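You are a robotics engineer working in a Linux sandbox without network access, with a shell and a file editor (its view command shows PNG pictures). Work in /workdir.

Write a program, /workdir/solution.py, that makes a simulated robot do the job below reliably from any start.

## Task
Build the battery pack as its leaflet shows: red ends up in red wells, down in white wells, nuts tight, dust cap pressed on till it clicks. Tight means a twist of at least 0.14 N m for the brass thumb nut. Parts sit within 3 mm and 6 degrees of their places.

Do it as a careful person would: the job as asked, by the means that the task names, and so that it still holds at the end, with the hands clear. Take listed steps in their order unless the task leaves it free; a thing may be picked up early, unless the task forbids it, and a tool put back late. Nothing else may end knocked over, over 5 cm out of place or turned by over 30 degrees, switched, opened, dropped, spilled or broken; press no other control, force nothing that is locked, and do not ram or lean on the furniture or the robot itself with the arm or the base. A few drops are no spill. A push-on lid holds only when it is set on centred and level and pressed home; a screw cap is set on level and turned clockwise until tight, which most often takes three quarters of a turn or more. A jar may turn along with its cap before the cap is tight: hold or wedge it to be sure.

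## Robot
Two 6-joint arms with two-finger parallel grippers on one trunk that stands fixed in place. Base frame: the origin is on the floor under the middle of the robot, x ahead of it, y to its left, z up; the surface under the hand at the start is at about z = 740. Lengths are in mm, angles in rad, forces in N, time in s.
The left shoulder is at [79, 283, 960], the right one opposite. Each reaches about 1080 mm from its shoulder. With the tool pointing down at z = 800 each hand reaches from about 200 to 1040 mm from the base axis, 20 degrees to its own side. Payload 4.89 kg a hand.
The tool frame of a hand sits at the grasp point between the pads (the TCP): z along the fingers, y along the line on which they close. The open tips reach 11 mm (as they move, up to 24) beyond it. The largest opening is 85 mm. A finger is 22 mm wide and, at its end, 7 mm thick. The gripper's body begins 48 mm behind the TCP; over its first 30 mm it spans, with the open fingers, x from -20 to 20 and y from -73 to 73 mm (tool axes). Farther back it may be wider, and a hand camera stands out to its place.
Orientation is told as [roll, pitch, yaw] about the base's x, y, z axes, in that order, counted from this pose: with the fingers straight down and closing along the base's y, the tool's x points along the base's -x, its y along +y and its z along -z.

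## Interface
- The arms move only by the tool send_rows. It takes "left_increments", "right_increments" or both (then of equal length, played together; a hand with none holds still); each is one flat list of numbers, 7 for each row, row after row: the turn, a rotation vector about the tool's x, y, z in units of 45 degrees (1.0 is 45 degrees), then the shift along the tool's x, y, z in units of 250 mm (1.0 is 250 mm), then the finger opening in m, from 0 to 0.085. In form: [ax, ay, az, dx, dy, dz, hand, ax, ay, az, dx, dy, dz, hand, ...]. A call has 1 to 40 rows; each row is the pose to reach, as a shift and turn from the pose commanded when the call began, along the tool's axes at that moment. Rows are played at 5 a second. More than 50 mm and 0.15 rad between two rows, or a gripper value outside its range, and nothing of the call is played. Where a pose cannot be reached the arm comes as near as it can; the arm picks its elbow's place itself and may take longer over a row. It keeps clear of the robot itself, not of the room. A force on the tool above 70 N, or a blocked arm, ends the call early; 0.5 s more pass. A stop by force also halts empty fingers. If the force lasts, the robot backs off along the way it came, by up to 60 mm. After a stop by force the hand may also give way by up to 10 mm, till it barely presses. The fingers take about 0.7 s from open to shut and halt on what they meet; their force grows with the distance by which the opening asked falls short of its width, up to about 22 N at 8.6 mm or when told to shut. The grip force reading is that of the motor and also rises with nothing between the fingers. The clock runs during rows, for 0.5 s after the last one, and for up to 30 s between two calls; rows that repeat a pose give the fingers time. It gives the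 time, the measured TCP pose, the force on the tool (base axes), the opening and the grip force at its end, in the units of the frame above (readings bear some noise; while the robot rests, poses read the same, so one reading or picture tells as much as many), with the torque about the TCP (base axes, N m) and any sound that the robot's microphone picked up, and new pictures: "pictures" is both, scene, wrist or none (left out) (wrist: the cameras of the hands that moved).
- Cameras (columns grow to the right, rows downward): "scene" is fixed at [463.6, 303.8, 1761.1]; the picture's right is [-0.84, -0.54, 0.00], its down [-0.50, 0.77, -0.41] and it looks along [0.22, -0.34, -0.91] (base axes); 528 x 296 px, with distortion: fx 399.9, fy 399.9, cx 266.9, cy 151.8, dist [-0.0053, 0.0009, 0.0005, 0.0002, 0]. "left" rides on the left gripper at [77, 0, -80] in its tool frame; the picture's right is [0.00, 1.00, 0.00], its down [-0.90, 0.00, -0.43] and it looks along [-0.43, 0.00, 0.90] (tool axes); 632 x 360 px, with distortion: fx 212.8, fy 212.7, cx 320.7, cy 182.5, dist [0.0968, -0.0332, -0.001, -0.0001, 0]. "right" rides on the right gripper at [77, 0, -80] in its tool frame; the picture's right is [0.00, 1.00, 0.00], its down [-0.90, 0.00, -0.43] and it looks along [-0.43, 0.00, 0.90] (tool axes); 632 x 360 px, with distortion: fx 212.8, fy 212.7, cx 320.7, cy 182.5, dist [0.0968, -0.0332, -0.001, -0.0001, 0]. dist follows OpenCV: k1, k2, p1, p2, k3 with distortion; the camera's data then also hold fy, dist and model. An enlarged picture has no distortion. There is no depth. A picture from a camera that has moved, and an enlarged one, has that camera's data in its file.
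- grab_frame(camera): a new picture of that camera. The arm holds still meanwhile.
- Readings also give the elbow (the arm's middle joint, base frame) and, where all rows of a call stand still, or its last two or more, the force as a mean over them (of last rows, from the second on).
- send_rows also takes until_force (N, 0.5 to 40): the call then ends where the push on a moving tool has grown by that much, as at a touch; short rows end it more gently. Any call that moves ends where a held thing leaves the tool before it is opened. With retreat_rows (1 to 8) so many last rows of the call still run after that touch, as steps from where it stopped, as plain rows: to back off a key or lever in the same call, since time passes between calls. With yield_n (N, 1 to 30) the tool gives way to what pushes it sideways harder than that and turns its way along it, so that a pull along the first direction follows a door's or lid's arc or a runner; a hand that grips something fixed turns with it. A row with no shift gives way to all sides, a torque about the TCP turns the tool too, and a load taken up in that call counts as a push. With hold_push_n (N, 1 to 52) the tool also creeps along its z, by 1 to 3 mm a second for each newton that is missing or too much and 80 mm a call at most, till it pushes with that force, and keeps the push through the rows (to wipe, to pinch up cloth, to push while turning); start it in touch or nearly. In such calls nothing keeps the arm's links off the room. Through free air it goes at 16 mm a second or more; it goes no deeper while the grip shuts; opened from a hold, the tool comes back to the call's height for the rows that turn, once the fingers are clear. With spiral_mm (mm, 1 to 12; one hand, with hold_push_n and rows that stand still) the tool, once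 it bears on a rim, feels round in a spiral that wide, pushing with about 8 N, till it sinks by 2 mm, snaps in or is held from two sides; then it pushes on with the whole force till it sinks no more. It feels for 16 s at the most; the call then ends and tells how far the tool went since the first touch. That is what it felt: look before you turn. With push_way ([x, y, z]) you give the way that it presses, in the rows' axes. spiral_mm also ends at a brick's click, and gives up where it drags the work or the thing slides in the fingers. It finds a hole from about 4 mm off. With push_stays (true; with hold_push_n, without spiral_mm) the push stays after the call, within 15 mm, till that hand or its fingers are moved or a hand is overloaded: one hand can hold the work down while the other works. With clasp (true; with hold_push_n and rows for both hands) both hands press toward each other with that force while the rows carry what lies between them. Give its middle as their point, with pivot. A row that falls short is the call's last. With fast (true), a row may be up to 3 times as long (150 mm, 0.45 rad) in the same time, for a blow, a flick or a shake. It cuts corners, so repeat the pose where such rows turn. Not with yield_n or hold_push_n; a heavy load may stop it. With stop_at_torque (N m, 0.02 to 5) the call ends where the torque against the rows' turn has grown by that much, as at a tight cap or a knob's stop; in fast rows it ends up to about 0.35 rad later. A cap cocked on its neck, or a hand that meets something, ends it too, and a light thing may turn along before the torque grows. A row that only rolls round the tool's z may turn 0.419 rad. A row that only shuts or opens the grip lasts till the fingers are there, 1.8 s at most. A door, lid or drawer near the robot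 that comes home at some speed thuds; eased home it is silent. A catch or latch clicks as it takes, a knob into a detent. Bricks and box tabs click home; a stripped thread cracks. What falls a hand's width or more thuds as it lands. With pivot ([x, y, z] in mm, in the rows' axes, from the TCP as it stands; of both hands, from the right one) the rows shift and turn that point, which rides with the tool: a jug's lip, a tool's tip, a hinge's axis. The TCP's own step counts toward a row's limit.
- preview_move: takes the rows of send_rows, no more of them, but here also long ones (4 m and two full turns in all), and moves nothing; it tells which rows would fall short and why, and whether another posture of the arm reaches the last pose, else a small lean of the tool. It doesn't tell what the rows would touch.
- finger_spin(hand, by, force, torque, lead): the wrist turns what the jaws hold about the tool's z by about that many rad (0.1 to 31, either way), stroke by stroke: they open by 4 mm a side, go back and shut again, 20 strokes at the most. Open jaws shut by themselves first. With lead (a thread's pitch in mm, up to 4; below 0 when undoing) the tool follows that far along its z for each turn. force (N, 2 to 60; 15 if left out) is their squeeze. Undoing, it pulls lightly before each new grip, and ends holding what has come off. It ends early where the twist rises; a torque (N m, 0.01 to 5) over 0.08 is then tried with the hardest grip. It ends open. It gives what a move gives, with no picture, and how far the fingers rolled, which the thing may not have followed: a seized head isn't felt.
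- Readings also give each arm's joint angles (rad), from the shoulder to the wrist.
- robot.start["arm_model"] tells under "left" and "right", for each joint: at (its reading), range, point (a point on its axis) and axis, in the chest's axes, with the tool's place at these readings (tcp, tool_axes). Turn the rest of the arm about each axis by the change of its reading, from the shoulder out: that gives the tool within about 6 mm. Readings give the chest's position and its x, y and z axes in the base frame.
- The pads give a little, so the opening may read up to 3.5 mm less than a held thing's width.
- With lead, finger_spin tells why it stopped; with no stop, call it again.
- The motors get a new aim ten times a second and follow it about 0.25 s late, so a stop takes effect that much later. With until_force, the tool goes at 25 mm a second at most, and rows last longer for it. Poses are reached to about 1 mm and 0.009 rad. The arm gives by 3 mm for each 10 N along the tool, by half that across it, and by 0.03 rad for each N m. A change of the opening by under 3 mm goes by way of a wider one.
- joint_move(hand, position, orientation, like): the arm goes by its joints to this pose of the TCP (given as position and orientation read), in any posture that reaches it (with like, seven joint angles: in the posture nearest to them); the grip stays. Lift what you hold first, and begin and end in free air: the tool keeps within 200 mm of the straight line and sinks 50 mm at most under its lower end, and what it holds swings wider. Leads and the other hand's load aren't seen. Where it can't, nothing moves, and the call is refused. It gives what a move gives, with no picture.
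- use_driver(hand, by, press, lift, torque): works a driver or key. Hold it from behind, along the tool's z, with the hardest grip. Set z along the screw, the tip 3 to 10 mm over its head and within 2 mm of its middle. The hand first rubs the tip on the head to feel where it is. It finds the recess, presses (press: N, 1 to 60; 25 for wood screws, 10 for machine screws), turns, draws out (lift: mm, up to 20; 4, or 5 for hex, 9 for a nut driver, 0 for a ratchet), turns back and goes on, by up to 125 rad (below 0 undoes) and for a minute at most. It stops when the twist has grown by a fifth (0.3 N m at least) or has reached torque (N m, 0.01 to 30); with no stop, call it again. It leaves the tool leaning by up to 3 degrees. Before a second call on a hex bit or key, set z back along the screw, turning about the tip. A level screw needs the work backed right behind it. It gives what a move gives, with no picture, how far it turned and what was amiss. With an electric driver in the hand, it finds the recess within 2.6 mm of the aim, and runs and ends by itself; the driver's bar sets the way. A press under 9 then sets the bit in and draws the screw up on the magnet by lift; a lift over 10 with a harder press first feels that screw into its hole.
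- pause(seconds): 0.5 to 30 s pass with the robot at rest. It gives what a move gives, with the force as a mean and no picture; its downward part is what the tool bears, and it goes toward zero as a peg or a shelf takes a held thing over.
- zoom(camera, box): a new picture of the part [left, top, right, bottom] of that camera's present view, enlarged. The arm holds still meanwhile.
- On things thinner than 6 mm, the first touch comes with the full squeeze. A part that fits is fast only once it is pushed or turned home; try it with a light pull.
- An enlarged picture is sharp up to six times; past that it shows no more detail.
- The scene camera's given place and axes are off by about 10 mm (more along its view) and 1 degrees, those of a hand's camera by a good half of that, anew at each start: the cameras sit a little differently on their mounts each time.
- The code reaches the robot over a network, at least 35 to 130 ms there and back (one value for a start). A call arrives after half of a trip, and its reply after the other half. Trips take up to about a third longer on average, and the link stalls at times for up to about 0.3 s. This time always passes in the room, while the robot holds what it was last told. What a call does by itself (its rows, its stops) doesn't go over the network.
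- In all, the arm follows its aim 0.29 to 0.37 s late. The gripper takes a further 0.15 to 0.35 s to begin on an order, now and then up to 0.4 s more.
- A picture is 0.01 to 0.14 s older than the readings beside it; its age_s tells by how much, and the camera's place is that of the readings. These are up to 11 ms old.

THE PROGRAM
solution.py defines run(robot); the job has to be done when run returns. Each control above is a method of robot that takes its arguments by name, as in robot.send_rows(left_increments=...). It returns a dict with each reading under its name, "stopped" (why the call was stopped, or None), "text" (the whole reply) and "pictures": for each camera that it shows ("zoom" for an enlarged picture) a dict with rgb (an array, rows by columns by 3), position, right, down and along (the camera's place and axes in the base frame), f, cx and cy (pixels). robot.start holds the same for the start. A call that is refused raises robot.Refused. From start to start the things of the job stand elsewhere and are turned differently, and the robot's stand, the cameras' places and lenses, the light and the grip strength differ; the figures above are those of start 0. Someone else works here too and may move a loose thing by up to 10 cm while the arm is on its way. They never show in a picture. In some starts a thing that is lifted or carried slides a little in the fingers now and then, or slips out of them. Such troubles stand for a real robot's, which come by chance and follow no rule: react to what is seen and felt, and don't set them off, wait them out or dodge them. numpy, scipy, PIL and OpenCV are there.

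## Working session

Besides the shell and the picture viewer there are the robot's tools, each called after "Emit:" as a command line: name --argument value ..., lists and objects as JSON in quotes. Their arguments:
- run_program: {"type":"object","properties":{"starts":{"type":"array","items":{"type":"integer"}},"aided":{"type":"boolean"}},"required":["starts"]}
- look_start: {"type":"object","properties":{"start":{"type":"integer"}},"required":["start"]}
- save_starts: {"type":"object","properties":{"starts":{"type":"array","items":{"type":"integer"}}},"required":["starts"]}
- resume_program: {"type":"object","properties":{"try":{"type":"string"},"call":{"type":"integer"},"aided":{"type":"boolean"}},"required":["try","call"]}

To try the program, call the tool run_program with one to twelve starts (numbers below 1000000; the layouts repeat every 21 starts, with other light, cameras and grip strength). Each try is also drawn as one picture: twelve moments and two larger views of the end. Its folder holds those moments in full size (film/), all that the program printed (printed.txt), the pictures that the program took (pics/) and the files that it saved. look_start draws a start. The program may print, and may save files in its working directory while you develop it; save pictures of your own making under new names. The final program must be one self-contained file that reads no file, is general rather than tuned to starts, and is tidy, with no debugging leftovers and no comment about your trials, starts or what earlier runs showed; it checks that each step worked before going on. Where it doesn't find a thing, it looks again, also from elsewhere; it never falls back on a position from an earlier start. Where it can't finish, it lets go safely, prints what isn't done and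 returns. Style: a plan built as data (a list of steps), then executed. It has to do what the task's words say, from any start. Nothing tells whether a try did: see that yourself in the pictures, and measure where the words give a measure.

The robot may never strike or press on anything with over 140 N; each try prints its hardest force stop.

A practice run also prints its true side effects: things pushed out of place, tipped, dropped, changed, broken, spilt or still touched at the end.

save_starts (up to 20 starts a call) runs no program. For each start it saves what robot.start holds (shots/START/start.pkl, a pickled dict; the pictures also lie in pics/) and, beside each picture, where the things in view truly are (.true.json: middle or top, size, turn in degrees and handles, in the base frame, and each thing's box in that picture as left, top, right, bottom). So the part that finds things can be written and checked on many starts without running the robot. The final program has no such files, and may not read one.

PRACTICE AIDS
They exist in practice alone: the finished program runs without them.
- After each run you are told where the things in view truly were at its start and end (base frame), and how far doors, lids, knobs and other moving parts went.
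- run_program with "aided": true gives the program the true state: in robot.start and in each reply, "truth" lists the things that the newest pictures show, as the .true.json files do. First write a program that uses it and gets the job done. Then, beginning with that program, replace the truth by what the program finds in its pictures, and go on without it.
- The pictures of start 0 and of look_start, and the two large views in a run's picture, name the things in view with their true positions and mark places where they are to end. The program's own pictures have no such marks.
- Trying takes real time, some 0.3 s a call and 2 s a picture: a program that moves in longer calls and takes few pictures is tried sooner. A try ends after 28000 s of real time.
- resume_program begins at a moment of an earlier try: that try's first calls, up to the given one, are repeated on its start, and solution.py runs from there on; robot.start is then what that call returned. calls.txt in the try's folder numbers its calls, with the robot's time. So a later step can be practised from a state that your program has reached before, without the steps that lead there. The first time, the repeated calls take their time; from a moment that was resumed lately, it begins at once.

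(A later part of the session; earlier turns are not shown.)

```bash
cd /workdir; cat src/a_shapes.py
```

```text
"""Builds the battery pack that the leaflet shows.

The hand cameras survey the table and calibrate themselves on the pack case. Every part is then
found by its colours, measured by fitting its outline to an enlarged picture, measured again in
the fingers, set in its place with a force-guarded move and checked there.
Lengths are in mm, angles in rad, forces in N; poses are 4 x 4 matrices.
"""
import itertools
from dataclasses import dataclass, field, replace
from functools import cached_property, lru_cache

import cv2
import numpy as np
from scipy import fft
from scipy.optimize import least_squares
from scipy.spatial import ConvexHull
from scipy.spatial.transform import Rotation

TABLE = 740.0


class Trouble(Exception):
    """An attempt did not work; the step may be tried again."""


class Dropped(Trouble):
    """A part has slipped out of the fingers."""

    def __init__(self, shape, frame):
        super().__init__(f'the {shape.name} slipped out of the fingers')
        self.shape, self.frame = shape, frame


# ---------------------------------------------------------------- poses

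def pose(position=(0, 0, 0), turn=(0, 0, 0)):
    result = np.eye(4)
    result[:3, :3] = cv2.Rodrigues(np.array(turn, float))[0]
    result[:3, 3] = position
    return result


def shift(x=0.0, y=0.0, z=0.0):
    return pose((x, y, z))


def spin(angle):
    return pose(turn=(0, 0, angle))


def inverse(frame):
    return np.linalg.inv(frame)


def carry(frame, points):
    return np.asarray(points, float) @ frame[:3, :3].T + frame[:3, 3]


def carry_all(frames, points):
    """For each of many poses, a row of the carried points."""
    return points @ frames[:, :3, :3].transpose(0, 2, 1) + frames[:, None, :3, 3]


def turn_of(frame):
    return Rotation.from_matrix(frame[:3, :3]).as_rotvec()


def heading(frame):
    return np.arctan2(frame[1, 0], frame[0, 0])


def tilt(frame):
    return np.arccos(np.clip(frame[2, 2], -1, 1))


def wrap(angle, period=2 * np.pi):
    return (angle + period / 2) % period - period / 2


def nearest_turn(frame, like, period):
    """The pose, turned about its own z by whole periods (0: freely) to be most like the other."""
    angle = heading(inverse(frame) @ like)
    return frame @ spin(angle - wrap(angle, period) if period else angle)


def apart(a, b):
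    """The level distance between two poses."""
    return np.linalg.norm(a[:2, 3] - b[:2, 3])


DOWN = pose(turn=(0, np.pi, 0))


def tool_pose(position, yaw=0.0, lean=0.0):
    """Fingers down, turned by yaw, their tips leaning away from the hand camera by lean."""
    return shift(*position) @ spin(yaw) @ pose(turn=(0, -lean, 0)) @ DOWN


def yaw_of(tool):
    return np.arctan2(-tool[0, 1], tool[1, 1])


# ---------------------------------------------------------------- shapes

@dataclass(frozen=True)
class Prism:
    """An upright prism on a rounded rectangle. One that is not solid is a hole or a marking."""
    hx: float
    hy: float
    corner: float
    z0: float
    z1: float
    colour: str = ''
    x: float = 0.0
    y: float = 0.0
    solid: bool = True

    def distance(self, points):
        """The signed distance from the prism's wall, seen from above."""
        dx = np.abs(points[..., 0] - self.x) - self.hx + self.corner
        dy = np.abs(points[..., 1] - self.y) - self.hy + self.corner
        return (np.hypot(np.maximum(dx, 0), np.maximum(dy, 0))
                + np.minimum(np.maximum(dx, dy), 0) - self.corner)

    @cached_property
    def contour(self):
        arcs = []
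        for k, (sx, sy) in enumerate([(1, 1), (-1, 1), (-1, -1), (1, -1)]):
            angle = (k + np.linspace(0, 1, 25)) * np.pi / 2
            arcs.append(np.c_[self.x + sx * (self.hx - self.corner) + self.corner * np.cos(angle),
                              self.y + sy * (self.hy - self.corner) + self.corner * np.sin(angle)])
        return np.vstack(arcs + [arcs[0][:1]])

    @property
    def area(self):
        return cv2.contourArea(np.float32(self.contour))

    def outline(self, z, spacing):
        """Evenly spaced points round the prism at height z, and their tangents."""
        run = np.r_[0, np.cumsum(np.linalg.norm(np.diff(self.contour, axis=0), axis=1) + 1e-9)]
        count = max(16, int(run[-1] / spacing))
        where = (np.arange(count) + 0.5) * run[-1] / count

        def at(s):
            return np.c_[np.interp(s, run, self.contour[:, 0]),
                         np.interp(s, run, self.contour[:, 1]), np.full(count, float(z))]
        tangents = at(where + 0.2) - at(where - 0.2)
        return at(where), tangents / np.linalg.norm(tangents, axis=1)[:, None]

    def flanks(self, eye, spacing):
        """The two upright lines in which the prism's wall ends for an eye at this point."""
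        rays = self.contour - eye[:2]
        ahead = np.array([self.x, self.y]) - eye[:2]
        angles = np.arctan2(rays @ [-ahead[1], ahead[0]], rays @ ahead)
        heights = np.arange(self.z0 + spacing, self.z1 - spacing / 2, spacing)
        points = np.array([[*self.contour[k], z] for k in (angles.argmin(), angles.argmax())
                           for z in heights]).reshape(-1, 3)
        return points, np.tile([0.0, 0.0, 1.0], (len(points), 1))

    def grown(self, by):
        return replace(self, hx=self.hx + by, hy=self.hy + by, corner=max(self.corner + by, 0.1))

    def moved(self, x, y, z):
        return replace(self, x=self.x + x, y=self.y + y, z0=self.z0 + z, z1=self.z1 + z)

    def hides(self, points, eye, margin):
        """Which of the points lie behind the prism, grown by margin, for an eye at this point."""
        rays = eye - points
        rise = np.where(np.abs(rays[:, 2]) < 1e-6, 1e-6, rays[:, 2])
        ends = np.sort([(self.z0 - margin - points[:, 2]) / rise,
                        (self.z1 + margin - points[:, 2]) / rise], axis=0).clip(0, 1)
        level = rays[:, :2]
        square = (level ** 2).sum(1) + 1e-9
        nearest = (([self.x, self.y] - points[:, :2]) * level).sum(1) / square
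        span = np.hypot(self.hx, self.hy) / np.sqrt(square)
        along = np.clip(nearest + np.linspace(-1, 1, 13)[:, None] * span, *ends)
        inside = self.distance(points[:, :2] + along[..., None] * level) < margin
        return inside.any(0) & (ends[1] > ends[0])


def rod(radius, z0, z1, colour='', x=0.0, y=0.0):
    return Prism(radius, radius, radius, z0, z1, colour, x, y)


def mark(hx, hy, corner, z, colour='', x=0.0, y=0.0):
    return Prism(hx, hy, corner, z, z, colour, x, y, solid=False)


def spot(radius, z, colour='', x=0.0, y=0.0):
    return mark(radius, radius, radius, z, colour, x, y)


@dataclass(frozen=True, eq=False)
class Shape:
    """A part, with its origin in the middle of its foot; later prisms paint over earlier ones."""
    name: str
    prisms: tuple
    levels: tuple = ()          # heights at which its colours are looked for
    period: float = np.pi       # turn after which it looks the same; 0 for a round part
    spacing: float = 1.0        # between the points of its edges

    @cached_property
    def solids(self):
        return [p for p in self.prisms if p.solid]

    @cached_property
    def height(self):
        return max(p.z1 for p in self.prisms)

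    @cached_property
    def radius(self):
        return max(np.linalg.norm(p.contour, axis=1).max() for p in self.prisms)

    def outlines(self, end):
        found = []
        for prism in self.prisms if end == 'z1' else self.solids:
            z = getattr(prism, end)
            points, tangents = prism.outline(z, self.spacing)
            free = np.ones(len(points), bool)
            for other in self.solids:
                if prism.solid and other is not prism and other.z0 <= z <= other.z1:
                    free &= other.distance(points) > -0.05
            found.append((points[free], tangents[free]))
        return found

    @cached_property
    def rims(self):
        return self.outlines('z1')

    @cached_property
    def feet(self):
        return self.outlines('z0')

    def edges(self, eye, feet=False):
        """Points and tangents of the edges that the shape shows to an eye in its own frame."""
        lines = self.rims + (self.feet if feet else [])
        lines += [p.flanks(eye, self.spacing) for p in self.solids
                  if p.z1 - p.z0 > 10 and p.distance(eye) > 5]
        points, tangents = (np.vstack(column) for column in zip(*lines))
        seen = np.ones(len(points), bool)
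        for prism in self.solids:
            seen &= ~prism.hides(points, eye, -0.2)
        return points[seen], tangents[seen]

    def paint(self, points):
        """The colours at these points of its own frame."""
        colours = np.full(points.shape[:-1], '', object)
        for prism in self.prisms:
            level = (points[..., 2] > prism.z0 - 0.01) & (points[..., 2] < prism.z1 + 0.01)
            colours[level & (prism.distance(points) < 0)] = prism.colour
        return colours

    @cached_property
    def skin(self):
        """Points all round the shape's walls."""
        return np.vstack([p.outline(z, 4)[0] for p in self.solids
                          for z in np.linspace(p.z0, p.z1, 2 + int((p.z1 - p.z0) / 20))])

    @cached_property
    def surface(self):
        """Some points on its coloured faces: their places, their colours, and normals as long as
        the areas that they stand for."""
        rings = []
        for prism in self.solids:
            levels = np.linspace(prism.z0 + 1, prism.z1 - 1, 2 + int((prism.z1 - prism.z0) / 12))
            for z in levels:
                points, tangents = prism.grown(-0.1).outline(z, 3)
                rings.append((points, np.cross(tangents, (0, 0, 3 * (prism.z1 - prism.z0) / len(levels)))))
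            for inset, (z, up) in itertools.product((1.5, 3), ((prism.z0, -1), (prism.z1, 1))):
                covered = sum(p.area for p in self.solids if z == (p.z0 if up > 0 else p.z1))
                area = max(prism.area - covered, 1)
                points = prism.grown(-inset).outline(z, 3)[0]
                rings.append((points, np.tile([0, 0, up * area / 2 / len(points)], (len(points), 1))))
        points, normals = (np.vstack(column) for column in zip(*rings))
        colours = self.paint(points)
        outside = points + 0.5 * normals / np.linalg.norm(normals, axis=1)[:, None]
        showing = np.flatnonzero((colours != '') & (self.paint(outside) == ''))
        some = np.random.default_rng(0).permutation(showing)[:200]
        return points[some], colours[some], normals[some]

    @cached_property
    def flip(self):
        """The half turn that stands its main body on its head."""
        return shift(z=self.solids[0].z0 + self.solids[0].z1) @ pose(turn=(np.pi, 0, 0))

    def middle(self, frame):
        """A level frame in the middle of the shape."""
        return pose(carry(frame, (0, 0, self.height / 2)))

    def beside(self, frame, points):
        """How far these points are from the shape at this pose, seen from above."""
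        sides = ConvexHull(carry(frame, self.skin)[:, :2]).equations.astype(np.float32)
        return (np.float32(points[..., :2]) @ sides[:, :2].T + sides[:, 2]).max(-1)

    def distance(self, points):
        """How far these points of its own frame are from the shape or the space under it."""
        return np.min([np.maximum(p.distance(points), points[..., 2] - p.z1)
                       for p in self.solids], axis=0)


WELLS = [(x, y) for y in (18.0, -18.0) for x in (0.0, 25.0, -25.0)]
STUDS = (48.0, -48.0)
HOLDER_FLOOR, LEAFLET_SLOPE, LEAFLET_TOP = 5.0, 2.2, 285.0
DECK, WELL_FLOOR, SLOT_FLOOR, STUD_TOP = 20.0, 5.0, 5.0, 107.0
THREAD_TOP, PITCH = 95.5, 0.8


def plate(hx, hy, colour):
    """A flat part with an ear for each stud."""
    return (Prism(hx, hy, 8, 0, 8, colour), Prism(58, 11, 9, 0, 8, colour),
            *(spot(3, 8, '', x) for x in STUDS))


CASE = Shape('pack case', (
    Prism(59, 33, 8, 0, DECK, 'dark'), mark(26.55, 4.05, 0.1, DECK, 'dark'),
    *(spot(r, DECK, 'well', x, y) for x, y in WELLS for r in (12.15, 10.8)),
    *(rod(2.47, DECK, STUD_TOP - 2, '', x) for x in STUDS)), (DECK,), spacing=2.0)
CELL_RED_UP = Shape('cell', (rod(10.47, 1, 61, 'purple'), rod(10.47, 61, 69.2, 'red'),
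                             spot(3.85, 70.4), spot(9.6, 1, 'white')), (25, 50, 69), 0)
CELL_RED_DOWN = Shape('cell', (rod(10.5, 1, 68.7, 'purple'), spot(9.6, 70, 'white')), (25, 50, 70), 0)
BOARD = Shape('monitor board', (Prism(26, 3.5, 0.7, 0, 64, 'green'),), (18, 64), spacing=1.5)
SLEEVE = Shape('sleeve', (rod(6.5, 0, 32, 'white'), spot(2.85, 32)), (10, 22, 32), 0, 0.7)
GRID = Shape('cell grid', (*plate(40, 32.5, 'orange'), mark(27.1, 4.4, 0.1, 8),
                           *(spot(11.5, 8, '', x, y) for x, y in WELLS)), (8,), spacing=2.0)
CONTACTS = Shape('contact board', (*plate(38, 29, 'blue'),
                                   *(mark(5, 23, 0.1, 8, '', x) for x in (-25, 0, 25))),
                 (8,), spacing=1.5)
LID = Shape('lid', (*plate(38, 29, 'dark'), Prism(8, 4.5, 2, 8, 17, 'yellow'),
                    *(spot(1.75, 17, 'yellow', x) for x in (-3.6, 3.6))), (8,), spacing=1.5)
NUT = Shape('thumb nut', (rod(10.8, 3.3, 12, 'yellow'), rod(7.5, 0, 3.3, 'yellow'),
                          spot(2.73, 12), spot(3.4, 0, 'yellow')), (12,), 0, 0.8)
CAP = Shape('dust cap', (Prism(11.5, 8, 3, 0, 14, 'red'), mark(8.3, 4.8, 0.1, 0, 'red')), (5, 13), spacing=0.8)
CELLS = (CELL_RED_UP, CELL_RED_DOWN)
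PLATES = (GRID, CONTACTS, LID)
UPSIDE_DOWN = {CELL_RED_UP: CELL_RED_DOWN, CELL_RED_DOWN: CELL_RED_UP, SLEEVE: SLEEVE, GRID: GRID}
BOARD_HOLDER = Prism(42, 24, 4, 0, 18)
GOLD_CONTACTS = Prism(20, 3.5, 0.1, 3, 11, 'yellow')        # at the board's foot


def stacked(plates):
    """The case and these (plate, seat) pairs as one shape."""
    prisms = [prism.moved(*seat[:3, 3]) for shape, seat in plates for prism in shape.prisms]
    top = max([DECK] + [seat[2, 3] + shape.levels[0] for shape, seat in plates])
    return replace(CASE, prisms=(*CASE.prisms, *prisms), levels=(top,))


def tip_reach(gap):
    """How far the finger tips stand beyond the TCP at this opening."""
    return np.sqrt(56.8 ** 2 - (gap / 2 - 5.4) ** 2) - 32.3


@lru_cache
def gripper(gap):
    """The fingers, their links, the body and the camera of a hand, in its tool frame."""
    tip, y = tip_reach(gap), gap / 2
    prisms = [rod(39, -200, -88), Prism(20, 72, 3, -90, tip - 72),
              Prism(10, 21, 1, -125, -83, x=-48)]
    for side in (1, -1):
        prisms += [Prism(11, 3.5, 1, tip - 38, tip, y=side * (y + 3.5)),
                   Prism(7.5, 3.5, 1, tip - 38, tip - 6, y=side * (y + 10)),
                   Prism(14, 10, 1, tip - 48, tip - 37, y=side * (y + 10)),
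                   Prism(18, 22, 1, tip - 72, tip - 46, y=side * (0.8 * y + 24))]
    return Shape('hand', tuple(prisms), spacing=7.0)


CAMERA_BODY = Prism(28, 15, 2, -115, -72, x=68)
CAMERA_CORNERS = [(96, 15, -72), (96, -15, -72)]
```

```bash
cd /workdir; cat src/b_vision.py
```

```text
# ---------------------------------------------------------------- pictures

MAT_TINT = np.array([0.80, 1.0, 0.85], np.float32)


class Camera:
    """What is learnt about a hand camera: the error of its mount and how it sees the green mat."""

    def __init__(self, picture):
        self.focal, self.centre = picture['f'], np.array([picture['cx'], picture['cy']])
        self.size = np.array(picture['rgb'].shape[1::-1])
        self.error = np.eye(4)
        self.mat = MAT_TINT * 140
        self.offsets = []           # where the pictures tell that it sits, in the tool frame
        self.told = None            # their mean

    def box_round(self, points):
        """The part of the camera's picture that holds these points of the tool frame."""
        local = carry(inverse(self.mount), points)
        rays = (local[:, :2] / np.maximum(local[:, 2:], 1)).clip(-1.5, 1.5)
        square = (rays ** 2).sum(1, keepdims=True).clip(0, 1.5)
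        pixels = self.focal * rays * (1 + 0.097 * square - 0.033 * square ** 2) + self.centre
        low, high = pixels.min(0), pixels.max(0)
        size = self.size * np.clip(((high - low) / self.size).max(), 1 / 6, 1)
        corner = ((low + high - size) / 2).clip(0, self.size - size)
        return [*corner, *(corner + size)]

    def learn_tint(self, views):
        pixels = np.vstack([view.rgb[::4, ::4].reshape(-1, 3) for view in views])
        hue, saturation, value = cv2.cvtColor(pixels[None] / np.float32(255), cv2.COLOR_RGB2HSV)[0].T
        mat = (hue > 70) & (hue < 180) & (saturation > 0.08) & (saturation < 0.45) & (value > 0.2)
        if mat.sum() > 500:
            self.mat = np.median(pixels[mat], axis=0).astype(np.float32)
        for view in views:
            view.__dict__.pop('colours', None)

    def learn_place(self, offset):
        if len(self.offsets) < 12:
            self.offsets.append(offset)
            rest = [inverse(offset) @ other for other in self.offsets]
            self.told = offset @ pose(np.mean([r[:3, 3] for r in rest], axis=0),
                                      np.mean([turn_of(r) for r in rest], axis=0))

    @property
    def mount(self):
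        """The camera's pose in the tool frame."""
        return self.told @ self.error


def camera_pose(picture):
    axes = np.array([picture['right'], picture['down'], picture['along']], float).T
    return pose(picture['position'], Rotation.from_matrix(axes).as_rotvec())


class View:
    """An enlarged picture of a hand camera, with the fingers that stand in it."""

    def __init__(self, picture, camera, tool, gap):
        self.rgb = np.ascontiguousarray(picture['rgb'])
        self.focal = picture['f']
        self.centre = np.array([picture['cx'], picture['cy']])
        self.told = camera_pose(picture)
        self.camera = camera
        self.fingers = gripper(gap)
        camera.learn_place(inverse(tool) @ self.told)

    @property
    def frame(self):
        return self.told @ self.camera.error

    @property
    def tool(self):
        return self.frame @ inverse(self.camera.mount)

    def project(self, points, frame=np.eye(4)):
        """The pixels of points that are given in this frame."""
        local = carry(inverse(self.frame) @ frame, points)
        return self.focal * local[..., :2] / np.maximum(local[..., 2:], 1) + self.centre

    def inside(self, pixels, border=4):
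        size = np.array(self.rgb.shape[1::-1])
        return ((pixels > border) & (pixels < size - 1 - border)).all(-1)

    def unhidden(self, points, frame, others=()):
        """Which points of this frame no finger and none of the other (shape, pose) pairs hide."""
        seen = self.inside(self.project(points, frame))
        for shape, place in [(self.fingers, self.tool), *others]:
            local = carry(inverse(place) @ frame, points)
            eye = (inverse(place) @ self.frame)[:3, 3]
            for prism in shape.solids:
                seen &= ~prism.hides(local, eye, 0.6)
        return seen

    @cached_property
    def smooth(self):
        return cv2.GaussianBlur(np.sqrt(self.rgb / np.float32(255)), (0, 0), 0.8)

    @cached_property
    def colours(self):
        """Masks of the colours that matter, judged against the look of the mat."""
        rgb = cv2.GaussianBlur(self.rgb, (0, 0), 0.6) * (MAT_TINT / self.camera.mat)
        hue, sat, value = cv2.split(cv2.cvtColor(rgb.astype(np.float32), cv2.COLOR_RGB2HSV))
        greenish = (hue > 95) & (hue < 175)
        bluish = (hue > 190) & (hue < 236)
        masks = {
            'red': ((hue > 335) | (hue < 12)) & (sat > 0.25) & (value > 0.35),
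            'orange': (hue >= 12) & (hue < 36) & (sat > 0.33) & (value > 0.5),
            'yellow': (hue < 70) & (((hue >= 34) & (sat > 0.33) & (value > 0.3))
                                    | ((hue > 44) & (sat > 0.17) & (value > 1.4))),
            'green': greenish & (sat > 0.38),
            'blue': bluish & (sat > 0.25) & (sat + value / 2 > 1.03) & (value > 0.6),
            'purple': (hue >= 238) & (hue < 320) & (sat > 0.18),
            'white': (sat < 0.15) & (value > 0.95),
            'pale': (sat < 0.25) & (value > 0.8),
            'dark': (value < 0.9) & ((sat < 0.1) | (~greenish & (sat < 0.2)) | (value < 0.25)),
            'mat': greenish & (sat > 0.11) & (sat < 0.38) & (value > 0.3)}
        masks['floor'] = masks['mat'] | (bluish & (sat > 0.17) & (value > 0.3) & ~masks['blue'])
        masks['well'] = masks['red'] | masks['white']
        return {name: mask.astype(np.uint8) * 255 for name, mask in masks.items()}

    def draw(self, mask, prism, frame, value):
        corners = [[*xy, z] for xy in prism.contour[::6] for z in (prism.z0, prism.z1)]
        hull = cv2.convexHull(self.project(corners, frame).clip(-9e3, 9e3).astype(np.int32))
        cv2.fillConvexPoly(mask, hull, value)

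    @cached_property
    def open_pixels(self):
        """A mask of where no finger stands in the picture."""
        mask = np.full(self.rgb.shape[:2], 255, np.uint8)
        for prism in self.fingers.solids[3:]:
            self.draw(mask, prism, self.tool, 0)
        return cv2.erode(mask, np.ones((9, 9), np.uint8))

    def wide_patches(self, mask, width):
        """The parts of a mask that are at least this wide on the table, small gaps aside."""
        def grow(region, by):
            return cv2.distanceTransform(np.uint8(~region), cv2.DIST_L2, 5) <= by * scale

        scale = self.focal / (self.frame[2, 3] - TABLE)
        closed = ~grow(~grow(mask > 0, width / 4), width / 4)
        return grow(~grow(~closed, width / 2), 0.7 * width)

    def share(self, colour, points, frame):
        """How many of these points show this colour, as a share of those in the picture."""
        pixels = self.project(points, frame)
        u, v = np.round(pixels[self.inside(pixels)]).astype(int).T
        return self.colours[colour][v, u].mean() / 255 if len(u) else 0.0


# ---------------------------------------------------------------- fitting outlines

@dataclass
class Fit:
    pose: np.ndarray
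    support: float      # share of the expected edge points at which the pictures show an edge
    count: int          # of expected edge points
    matches: list


def expected_edges(view, shape, frame, others, feet):
    """The edge points that a view should show of a shape, their pixels and their normals there."""
    points, tangents = shape.edges((inverse(frame) @ view.frame)[:3, 3], feet)
    seen = view.unhidden(points, frame, others)
    points, tangents = points[seen], tangents[seen]
    pixels = view.project(points, frame)
    along = view.project(points + 0.1 * tangents, frame) - pixels
    along /= np.linalg.norm(along, axis=1)[:, None] + 1e-9
    return points, pixels, np.c_[along[:, 1], -along[:, 0]]


def nearest_edges(view, pixels, normals, reach):
    """How far along each normal the picture's edge lies, and whether there is one."""
    steps = np.arange(-np.ceil(reach) - 1, np.ceil(reach) + 1.1, 0.5)
    profile = 0
    for aside in (-1.5, 0, 1.5):
        at = (pixels[:, None] + steps[:, None] * normals[:, None]
              + aside * (normals[:, ::-1] * [1, -1])[:, None]).astype(np.float32)
        profile += cv2.remap(view.smooth, at, None, cv2.INTER_LINEAR,
                             borderMode=cv2.BORDER_REPLICATE) / 3
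    slope = np.linalg.norm(profile[:, 2:] - profile[:, :-2], axis=2)
    before, here, after, steps = slope[:, :-2], slope[:, 1:-1], slope[:, 2:], steps[2:-2]
    peaks = here * (here >= before) * (here >= after)
    best = np.argmax(np.sqrt(peaks) * np.exp(-(steps / reach) ** 2), axis=1)
    a, b, c, peak = (values[np.arange(len(best)), best] for values in (before, here, after, peaks))
    offset = steps[best] + 0.25 * np.clip((a - c) / np.minimum(a - 2 * b + c, -1e-9), -2, 2)
    return offset, peak > 0.012


class Outline:
    """The edges that a view should show of a shape, to judge poses that are some steps from this one."""

    def __init__(self, view, shape, frame, others, feet, step):
        points, _, normals = expected_edges(view, shape, frame, others, feet)
        pick = np.linspace(0, len(points) - 1, min(len(points), 220)).astype(int)
        self.view, self.points, normals = view, points[pick], normals[pick].astype(np.float32)
        blur = max(0.8, 0.3 * step * view.focal / np.linalg.norm(frame[:3, 3] - view.frame[:3, 3]))
        image = cv2.GaussianBlur(view.smooth, (0, 0), blur)
        du, dv = (cv2.Sobel(image, cv2.CV_32F, *order) * blur / 8 for order in ((1, 0), (0, 1)))
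        self.tensor = np.dstack([(du * du).sum(2), 2 * (du * dv).sum(2), (dv * dv).sum(2)])
        self.weights = np.c_[normals[:, 0] ** 2, normals[:, 0] * normals[:, 1], normals[:, 1] ** 2]

    def scores(self, frames):
        """For each pose, the share of the outline that meets edges of the picture."""
        if len(self.points) < 12:
            return np.zeros(len(frames))
        at = self.view.project(carry_all(frames, self.points)).astype(np.float32)
        across = (cv2.remap(self.tensor, at, None, cv2.INTER_LINEAR) * self.weights).sum(2).clip(0)
        return (across / (across + 0.02 ** 2)).mean(1)


def search(view, shape, frame, spans, others=()):
    """The pose near frame at which the shape's edges meet most edges of the picture.

    spans gives (half range, step) for some of the motions along and about the base's x, y and z.
    """
    outline = Outline(view, shape, frame, others, False, min(step for k, (_, step) in spans.items() if k < 3))
    axes = [np.linspace(-spans[k][0], spans[k][0], 2 * round(spans[k][0] / spans[k][1]) + 1)
            if k in spans else [0.0] for k in range(6)]
    shifts = np.array([pose(by) for by in itertools.product(*axes[:3])])
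    middle = shape.middle(frame)
    best, best_score = frame, 0
    for turn in itertools.product(*axes[3:]):
        frames = shifts @ (middle @ pose(turn=turn) @ inverse(middle) @ frame)
        scores = outline.scores(frames)
        if scores.max() > best_score:
            best, best_score = frames[scores.argmax()], scores.max()
    return best


def refine(views, shape, frame, sigmas, others=(), feet=False, reach=1.2, axes=None):
    """Fits a shape's edges to the views; sigmas tell how freely it moves along and about the axes."""
    sigmas, motion = np.array(sigmas, float), np.zeros(6)
    axes = shape.middle(frame) if axes is None else axes
    start = inverse(axes) @ frame
    matches, count, good = [], 0, 0

    def moved(by):
        return axes @ pose(by[:3], by[3:]) @ start

    def misfit(by):
        return np.concatenate([((view.project(points, moved(by)) - pixels) * normals).sum(1) / scale
                               for view, points, pixels, normals, scale in matches])

    for width in (reach, 0.6 * reach, 0.4, 0.35):
        matches, count = [], 0
        for view in views:
            points, pixels, normals = expected_edges(view, shape, moved(motion), others, feet)
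            if len(points):
                scale = view.focal / np.linalg.norm(frame[:3, 3] - view.frame[:3, 3])
                offset, found = nearest_edges(view, pixels, normals, max(2.0, width * scale))
                pixels = pixels + offset[:, None] * normals
                matches.append((view, points[found], pixels[found], normals[found], scale))
                count += len(points)
        if sum(len(match[1]) for match in matches) < 12:
            return Fit(frame, 0.0, count, [])
        for _ in range(4):
            errors = misfit(motion)
            slopes = np.array([misfit(motion + 0.01 * step) - errors
                               for step in np.diag(sigmas)]).T / 0.01
            weights = 1 / (1 + (3 * errors / width) ** 2) / 0.4 ** 2
            motion -= sigmas * np.linalg.solve(slopes.T * weights @ slopes + np.eye(6),
                                               slopes.T * weights @ errors + motion / sigmas)
        limit = np.concatenate([np.full(len(match[1]), max(0.3, 0.9 / match[4])) for match in matches])
        good = (np.abs(misfit(motion)) < limit).sum()
    return Fit(moved(motion), good / count, count, matches)


def best_of(fits):
    return max(fits, key=lambda fit: fit.support)


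FIXED = 1e-4
ON_TABLE = (5, 5, FIXED, FIXED, FIXED, 0.2)
UNTURNED = (1, 1, FIXED, FIXED, FIXED, FIXED)
PLAY = (0.4, 0.4, FIXED, FIXED, FIXED, 0.005)
FREE = (10, 10, 10, 0.1, 0.1, 0.2)
TUMBLED = (3, 3, 3, 0.1, 0.1, 0.1)


def calibrate(views, guesses):
    """Finds the error of a camera's mount from its views of the case, and the case's pose."""
    def free_fit(view, guess):
        return refine([view], CASE, refine([view], CASE, guess, FREE, reach=2.0).pose, FREE)

    def apply(values):
        camera.error = pose(values[:3], values[3:6])
        return pose((*values[6:8], TABLE), (0, 0, values[8]))

    def misfit(values):
        place = apply(values)
        return np.concatenate([((view.project(points, place) - pixels) * normals).sum(1) / scale
                               for fit in fits for view, points, pixels, normals, scale in fit.matches])

    camera, case = views[0].camera, guesses[0]
    before = camera.error
    spans = {0: (7.5, 1.5), 1: (7.5, 1.5), 2: (16, 2), 5: (0.12, 0.03)}
    fits = [free_fit(view, search(view, CASE, guess, spans)) for view, guess in zip(views, guesses)]
    if sum(fit.support > 0.42 for fit in fits) < 3:
        raise Trouble('the case is not clear in the pictures')
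    values = np.r_[camera.error[:3, 3], turn_of(camera.error), case[:2, 3], heading(case)]
    for softness in (2.0, 0.5, 0.2, 0.2):
        values = least_squares(misfit, values, x_scale='jac', loss='cauchy', f_scale=softness).x
        case = apply(values)
        fits = [best_of([fit, free_fit(view, case)]) for view, fit in zip(views, fits)]
    if np.median(np.abs(misfit(values))) > 0.5:
        camera.error = before
        raise Trouble('the pictures of the case do not agree')
    return case


# ---------------------------------------------------------------- searching the table

class Chart:
    """Views laid over a level grid, to find parts by their colours and to tell where it is free."""

    def __init__(self, views, middle, half, step=2.0):
        self.views, self.step = views, step
        self.corner = np.array(middle, float) - half
        self.shape = tuple((np.ones(2) * half * 2 / step).astype(int))
        self.places = self.corner + step * np.moveaxis(np.indices(self.shape), 0, -1)
        self.cache = {}

    def lay(self, view, mask, z):
        """A mask of a view as it falls on the level z over the table; rows run along x."""
        plane = np.array([[0, self.step, self.corner[0]], [self.step, 0, self.corner[1]],
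                          [0, 0, TABLE + z], [0, 0, 1]])
        lens = np.array([[view.focal, 0, view.centre[0]], [0, view.focal, view.centre[1]], [0, 0, 1]])
        mapping = lens @ (inverse(view.frame) @ plane)[:3]
        laid = cv2.warpPerspective(mask, mapping, self.shape[::-1],
                                   flags=cv2.INTER_LINEAR | cv2.WARP_INVERSE_MAP)
        rows, columns = np.ogrid[:self.shape[0], :self.shape[1]]
        ahead = mapping[2, 0] * columns + mapping[2, 1] * rows + mapping[2, 2] > 0
        return laid * ahead / np.float32(255)

    def share(self, colour, z):
        """For each place at this level, the share of the views that show the colour there."""
        if (colour, z) not in self.cache:
            votes = sum(self.lay(view, view.open_pixels & view.colours[colour] if colour
                                 else view.open_pixels, z) for view in self.views)
            self.cache[colour, z] = votes / np.maximum(self.share('', z), 1) if colour else votes
        return self.cache[colour, z]

    def patches(self, colour, z, length):
        """Where the views agree on a colour, without the tape and other lines of this length."""
        share, line = self.share(colour, z), np.ones((int(length / self.step) | 1, 1), np.uint8)
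        lines = np.maximum(*(cv2.morphologyEx(share, cv2.MORPH_OPEN, k) for k in (line, line.T)))
        return (share - lines) ** 1.5

    def seen_through(self, colours, z):
        """Where, at this level, some view looks through to one of these colours."""
        found = np.zeros(self.shape, bool)
        for view in self.views:
            mask = np.bitwise_or.reduce([view.colours[colour] for colour in colours])
            mask = cv2.erode(mask & view.open_pixels, np.ones((3, 3), np.uint8))
            found |= self.lay(view, mask, z) > 0.6
        return found

    def covers(self, places):
        return ((places >= self.corner) & (places <= self.places[-1, -1])).all(-1)

    def taken_from(self, other, values):
        """The values of another chart at this chart's places."""
        index = np.round((self.places - other.corner) / other.step).astype(int)
        return values[tuple(np.moveaxis(index.clip(0, np.array(other.shape) - 1), -1, 0))]

    def opened(self, mask, size):
        """The mask without what is narrower than size."""
        square = np.ones((int(size / self.step) | 1,) * 2, np.uint8)
        return cv2.morphologyEx(mask.astype(np.uint8), cv2.MORPH_OPEN, square) > 0

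    def mat(self):
        """Where the green mat lies."""
        green = self.opened(self.share('mat', 0) > 0.5, 40).astype(np.uint8)
        outlines = cv2.findContours(green, cv2.RETR_EXTERNAL, cv2.CHAIN_APPROX_SIMPLE)[0]
        if not outlines:
            raise Trouble('the green mat is not in view')
        left, top, width, height = cv2.boundingRect(max(outlines, key=cv2.contourArea))
        green[:] = 0
        green[top:top + height, left:left + width] = 1
        return green > 0

    def relief(self):
        """How high things stand at each place, and where the leaning leaflets are."""
        covered = ~self.opened(self.share('floor', 0) > 0.45, 24)
        leaflets = self.opened(covered, 170) & (self.places[..., 0] > 550)
        standing = self.opened(self.share('floor', 0) < 0.4, 28)
        standing |= ~self.seen_through(['floor', 'pale'], 0)
        heights = np.zeros(self.shape)
        for z in range(10, 120, 10):
            heights[standing] = z
            standing &= ~self.seen_through(['floor'] if z < 20 else ['floor', 'pale'], z)
        depth = np.zeros(self.shape[1])
        for row, leaning in zip(heights, leaflets):
            depth = (depth + self.step) * leaning
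            row[leaning] = np.minimum(LEAFLET_SLOPE * depth, LEAFLET_TOP)[leaning]
        return heights, leaflets

    def find(self, shape, most, allowed=True, near=None):
        """The places that look most like the shape, best first, as (score, pose)."""
        half = int((shape.radius + 7) / self.step)
        axis = np.arange(half, -half - 1, -1) * self.step
        grid = np.dstack([*np.meshgrid(axis, axis, indexing='ij'), np.zeros((len(axis),) * 2)])
        up = np.array([0, 0, 1.0])
        size = [fft.next_fast_len(length + 2 * half, True) for length in self.shape]
        layers = {(colour, z): fft.rfft2(self.patches(colour, z, 3 * shape.radius + 45), size)
                  for z in shape.levels for colour in set(shape.paint(grid + z * up).flat) - {''}}
        best, best_yaw = np.full(self.shape, -1.0), np.zeros(self.shape)
        for yaw in np.arange(0, shape.period, min(0.2, 7 / shape.radius)) if shape.period else [0]:
            local = carry(spin(-yaw), grid)
            close, spectrum = shape.distance(local) < 7, 0
            for (colour, z), layer in layers.items():
                own = shape.paint(local + z * up) == colour
                kernel = own / own.sum() - (close & ~own) / (close & ~own).sum()
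                spectrum = spectrum + layer * fft.rfft2(np.float32(kernel / len(layers)), size)
            score = fft.irfft2(spectrum, size)[half:, half:][:self.shape[0], :self.shape[1]]
            best_yaw[score > best] = yaw
            best = np.maximum(best, score)
        if near:
            allowed = allowed & (np.linalg.norm(self.places - near[0][:2, 3], axis=2) < near[1])
        best = np.where(allowed, best, -1)
        found = []
        for _ in range(most):
            at = np.unravel_index(best.argmax(), best.shape)
            found.append((best[at], pose((*self.places[at], TABLE), (0, 0, best_yaw[at]))))
            best[np.linalg.norm(self.places - self.places[at], axis=2) < max(shape.radius, 20)] = -1
        return found


# ---------------------------------------------------------------- parts that lie anyhow

class Evidence:
    """What some views tell of a part that is none of the known (shape, pose) pairs."""

    LOOKS = {'well': ['red', 'white'], '': ['white', 'dark']}

    def __init__(self, views, shape, known):
        self.views, self.shape, self.known = views, shape, known
        self.noise = np.random.default_rng(0).normal
        self.points, colours, self.normals = shape.surface
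        names = sorted(set(colours), key=lambda name: name != shape.solids[0].colour)
        self.channels = np.array([names.index(colour) for colour in colours])
        self.weights = [np.dstack([self.weigh(view, name) for name in names]) for view in views]

    def weigh(self, view, colour):
        """For each pixel: 1 if it shows the colour, less if something else explains that."""
        seen, explained = view.colours[colour], np.zeros(view.rgb.shape[:2], np.uint8)
        prisms = [(prism, frame) for shape, frame in self.known for prism in shape.prisms]
        for prism, frame in sorted(prisms, key=lambda pair: pair[0].z1 + pair[1][2, 3]):
            alike = colour in self.LOOKS.get(prism.colour, [prism.colour])
            view.draw(explained, prism.grown(2.0 * alike), frame, int(alike))
        if colour == 'white':
            explained |= view.wide_patches(seen, 21)
        weights = np.where(seen > 0, 1 - 0.75 * explained, -0.4) * (view.open_pixels > 0)
        return cv2.GaussianBlur(np.float32(weights), (0, 0), 1.0)

    def verdicts(self, points):
        """For each view: its weights at rows of points, colour by colour, and which points it holds."""
        for view, weights in zip(self.views, self.weights):
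            pixels = view.project(points).astype(np.float32)
            yield view, np.atleast_3d(cv2.remap(weights, pixels, None, cv2.INTER_LINEAR)), view.inside(pixels)

    def filling(self, frames):
        """For each pose, how much of the part's colours its outline would hold: about 1 at best."""
        points, normals = carry_all(frames, self.points), self.normals @ frames[:, :3, :3].transpose(0, 2, 1)
        total = 0
        for view, weights, _ in self.verdicts(points):
            rays = view.frame[:3, 3] - points.mean(1)
            areas = (normals @ (rays / np.linalg.norm(rays, axis=1)[:, None])[..., None])[..., 0].clip(0)
            total += (areas * weights[:, np.arange(len(self.channels)), self.channels]).sum(1)
        return 4 * total / np.linalg.norm(self.normals, axis=1).sum() / len(self.views)

    def blobs(self, levels, step):
        """For these level grids of points, how much each looks like the part's middle."""
        size = 1 + self.shape.radius / 3 / step
        scores = []
        for level in levels:
            total, count = np.sum([(weights[..., 0].clip(0), held)
                                   for _, weights, held in self.verdicts(level)], axis=0)
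            agreed = (total / np.maximum(count, 2)) ** 3
            scores.append(cv2.GaussianBlur(agreed, (0, 0), size) - cv2.GaussianBlur(agreed, (0, 0), 3 * size))
        return np.clip(scores, 0, None)

    def leads(self, middle, half, most, earlier):
        """The likeliest points over a piece of the table; what earlier views showed counts less."""
        chart = Chart(self.views, middle, half, 3.0)
        levels = np.array([np.dstack([chart.places, np.full(chart.shape, TABLE + z)])
                           for z in range(5, 125, 8)])
        scores = self.blobs(levels, chart.step)
        scores /= 1 + 6 * Evidence(earlier, self.shape, []).blobs(levels, chart.step)
        scores /= 1 + 3 * (((chart.places - middle) / half) ** 2).sum(2)
        found = []
        while len(found) < most and scores.max() > 0.003:
            found.append(levels[np.unravel_index(scores.argmax(), scores.shape)])
            scores[:, np.linalg.norm(chart.places - found[-1][:2], axis=2) < self.shape.radius + 30] = 0
        return found

    def evolve(self, score, places, turns, scales, tipping=0.2):
        """Breeds poses, given by their middles and turns, for the best score; returns that one."""
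        centre, count = np.array([0, 0, self.shape.height / 2]), len(places)
        frames = np.tile(np.eye(4), (count, 1, 1))
        for scale in scales:
            places = self.noise(places, 5 * scale)
            turns = Rotation.from_rotvec(scale * self.noise(0, (tipping, tipping, 0.2), (count, 3))) * turns
            frames[:, :3, :3] = turns.as_matrix()
            lowest = (frames[:, 2, :3] @ (self.points - centre).T).min(1)
            places[:, 2] = np.maximum(places[:, 2], TABLE - lowest)
            frames[:, :3, 3] = places - frames[:, :3, :3] @ centre
            parents = np.resize(np.argsort(-score(frames))[:count // 15], count)
            places, turns = places[parents], turns[parents]
        return frames[parents[0]]

    def settle(self, lead, turn, tipping, count=900):
        """The pose, tipped about like turn, in which the shape best fills its colours in the views."""
        turns = Rotation.from_rotvec(np.outer(np.linspace(0, 2 * np.pi, count), (0, 0, 1)))
        return self.evolve(self.filling, self.noise(lead, (9, 9, 15), (count, 3)),
                           turns * Rotation.from_rotvec(turn), np.geomspace(1.2, 0.2, 9), tipping)

    def sharpen(self, frame, others, count=450):
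        """The fit near this pose in which the shape's edges meet those of the views."""
        for step, scales in ((2.5, (0.8, 0.6, 0.4, 0.3)), (1.0, (0.3, 0.2, 0.15, 0.1))):
            outlines = [Outline(view, self.shape, frame, others, True, step) for view in self.views]
            frame = self.evolve(lambda frames: self.filling(frames)
                                + 2 * np.mean([outline.scores(frames) for outline in outlines], axis=0),
                                np.tile(self.shape.middle(frame)[:3, 3], (count, 1)),
                                Rotation.from_matrix(frame[:3, :3]), scales)
        return refine(self.views, self.shape, frame, TUMBLED, others, True)

    def merit(self, fit):
        most = len(self.views) * sum(len(points) for points, _ in self.shape.rims + self.shape.feet)
        merit = self.filling(fit.pose[None])[0] + 2.5 * (fit.support - 0.5) * fit.count / most
        if self.shape is BOARD:
            contacts = GOLD_CONTACTS.outline(7, 2)[0]
            merit += np.mean([view.share(GOLD_CONTACTS.colour, contacts, fit.pose) for view in self.views])
        return merit

    def fit(self, lead):
        """The best fit of the part near this point, on whichever side it lies."""
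        turns = [(0, 0, 0), (np.pi / 2, 0, 0), (np.pi, 0, 0) if self.shape in CELLS else (0, np.pi / 2, 0)]
        near = [(shape, frame) for shape, frame in self.known
                if apart(frame, pose(lead)) < shape.radius + self.shape.radius + 70]
        fits = [self.sharpen(self.settle(lead, turn, tipping), near) for turn in turns for tipping in (0, 0.2)]
        for flip in (np.eye(4), self.shape.flip) * 2:
            fits.append(self.sharpen(max(fits, key=self.merit).pose @ flip, near))
        return max(fits, key=self.merit)
```

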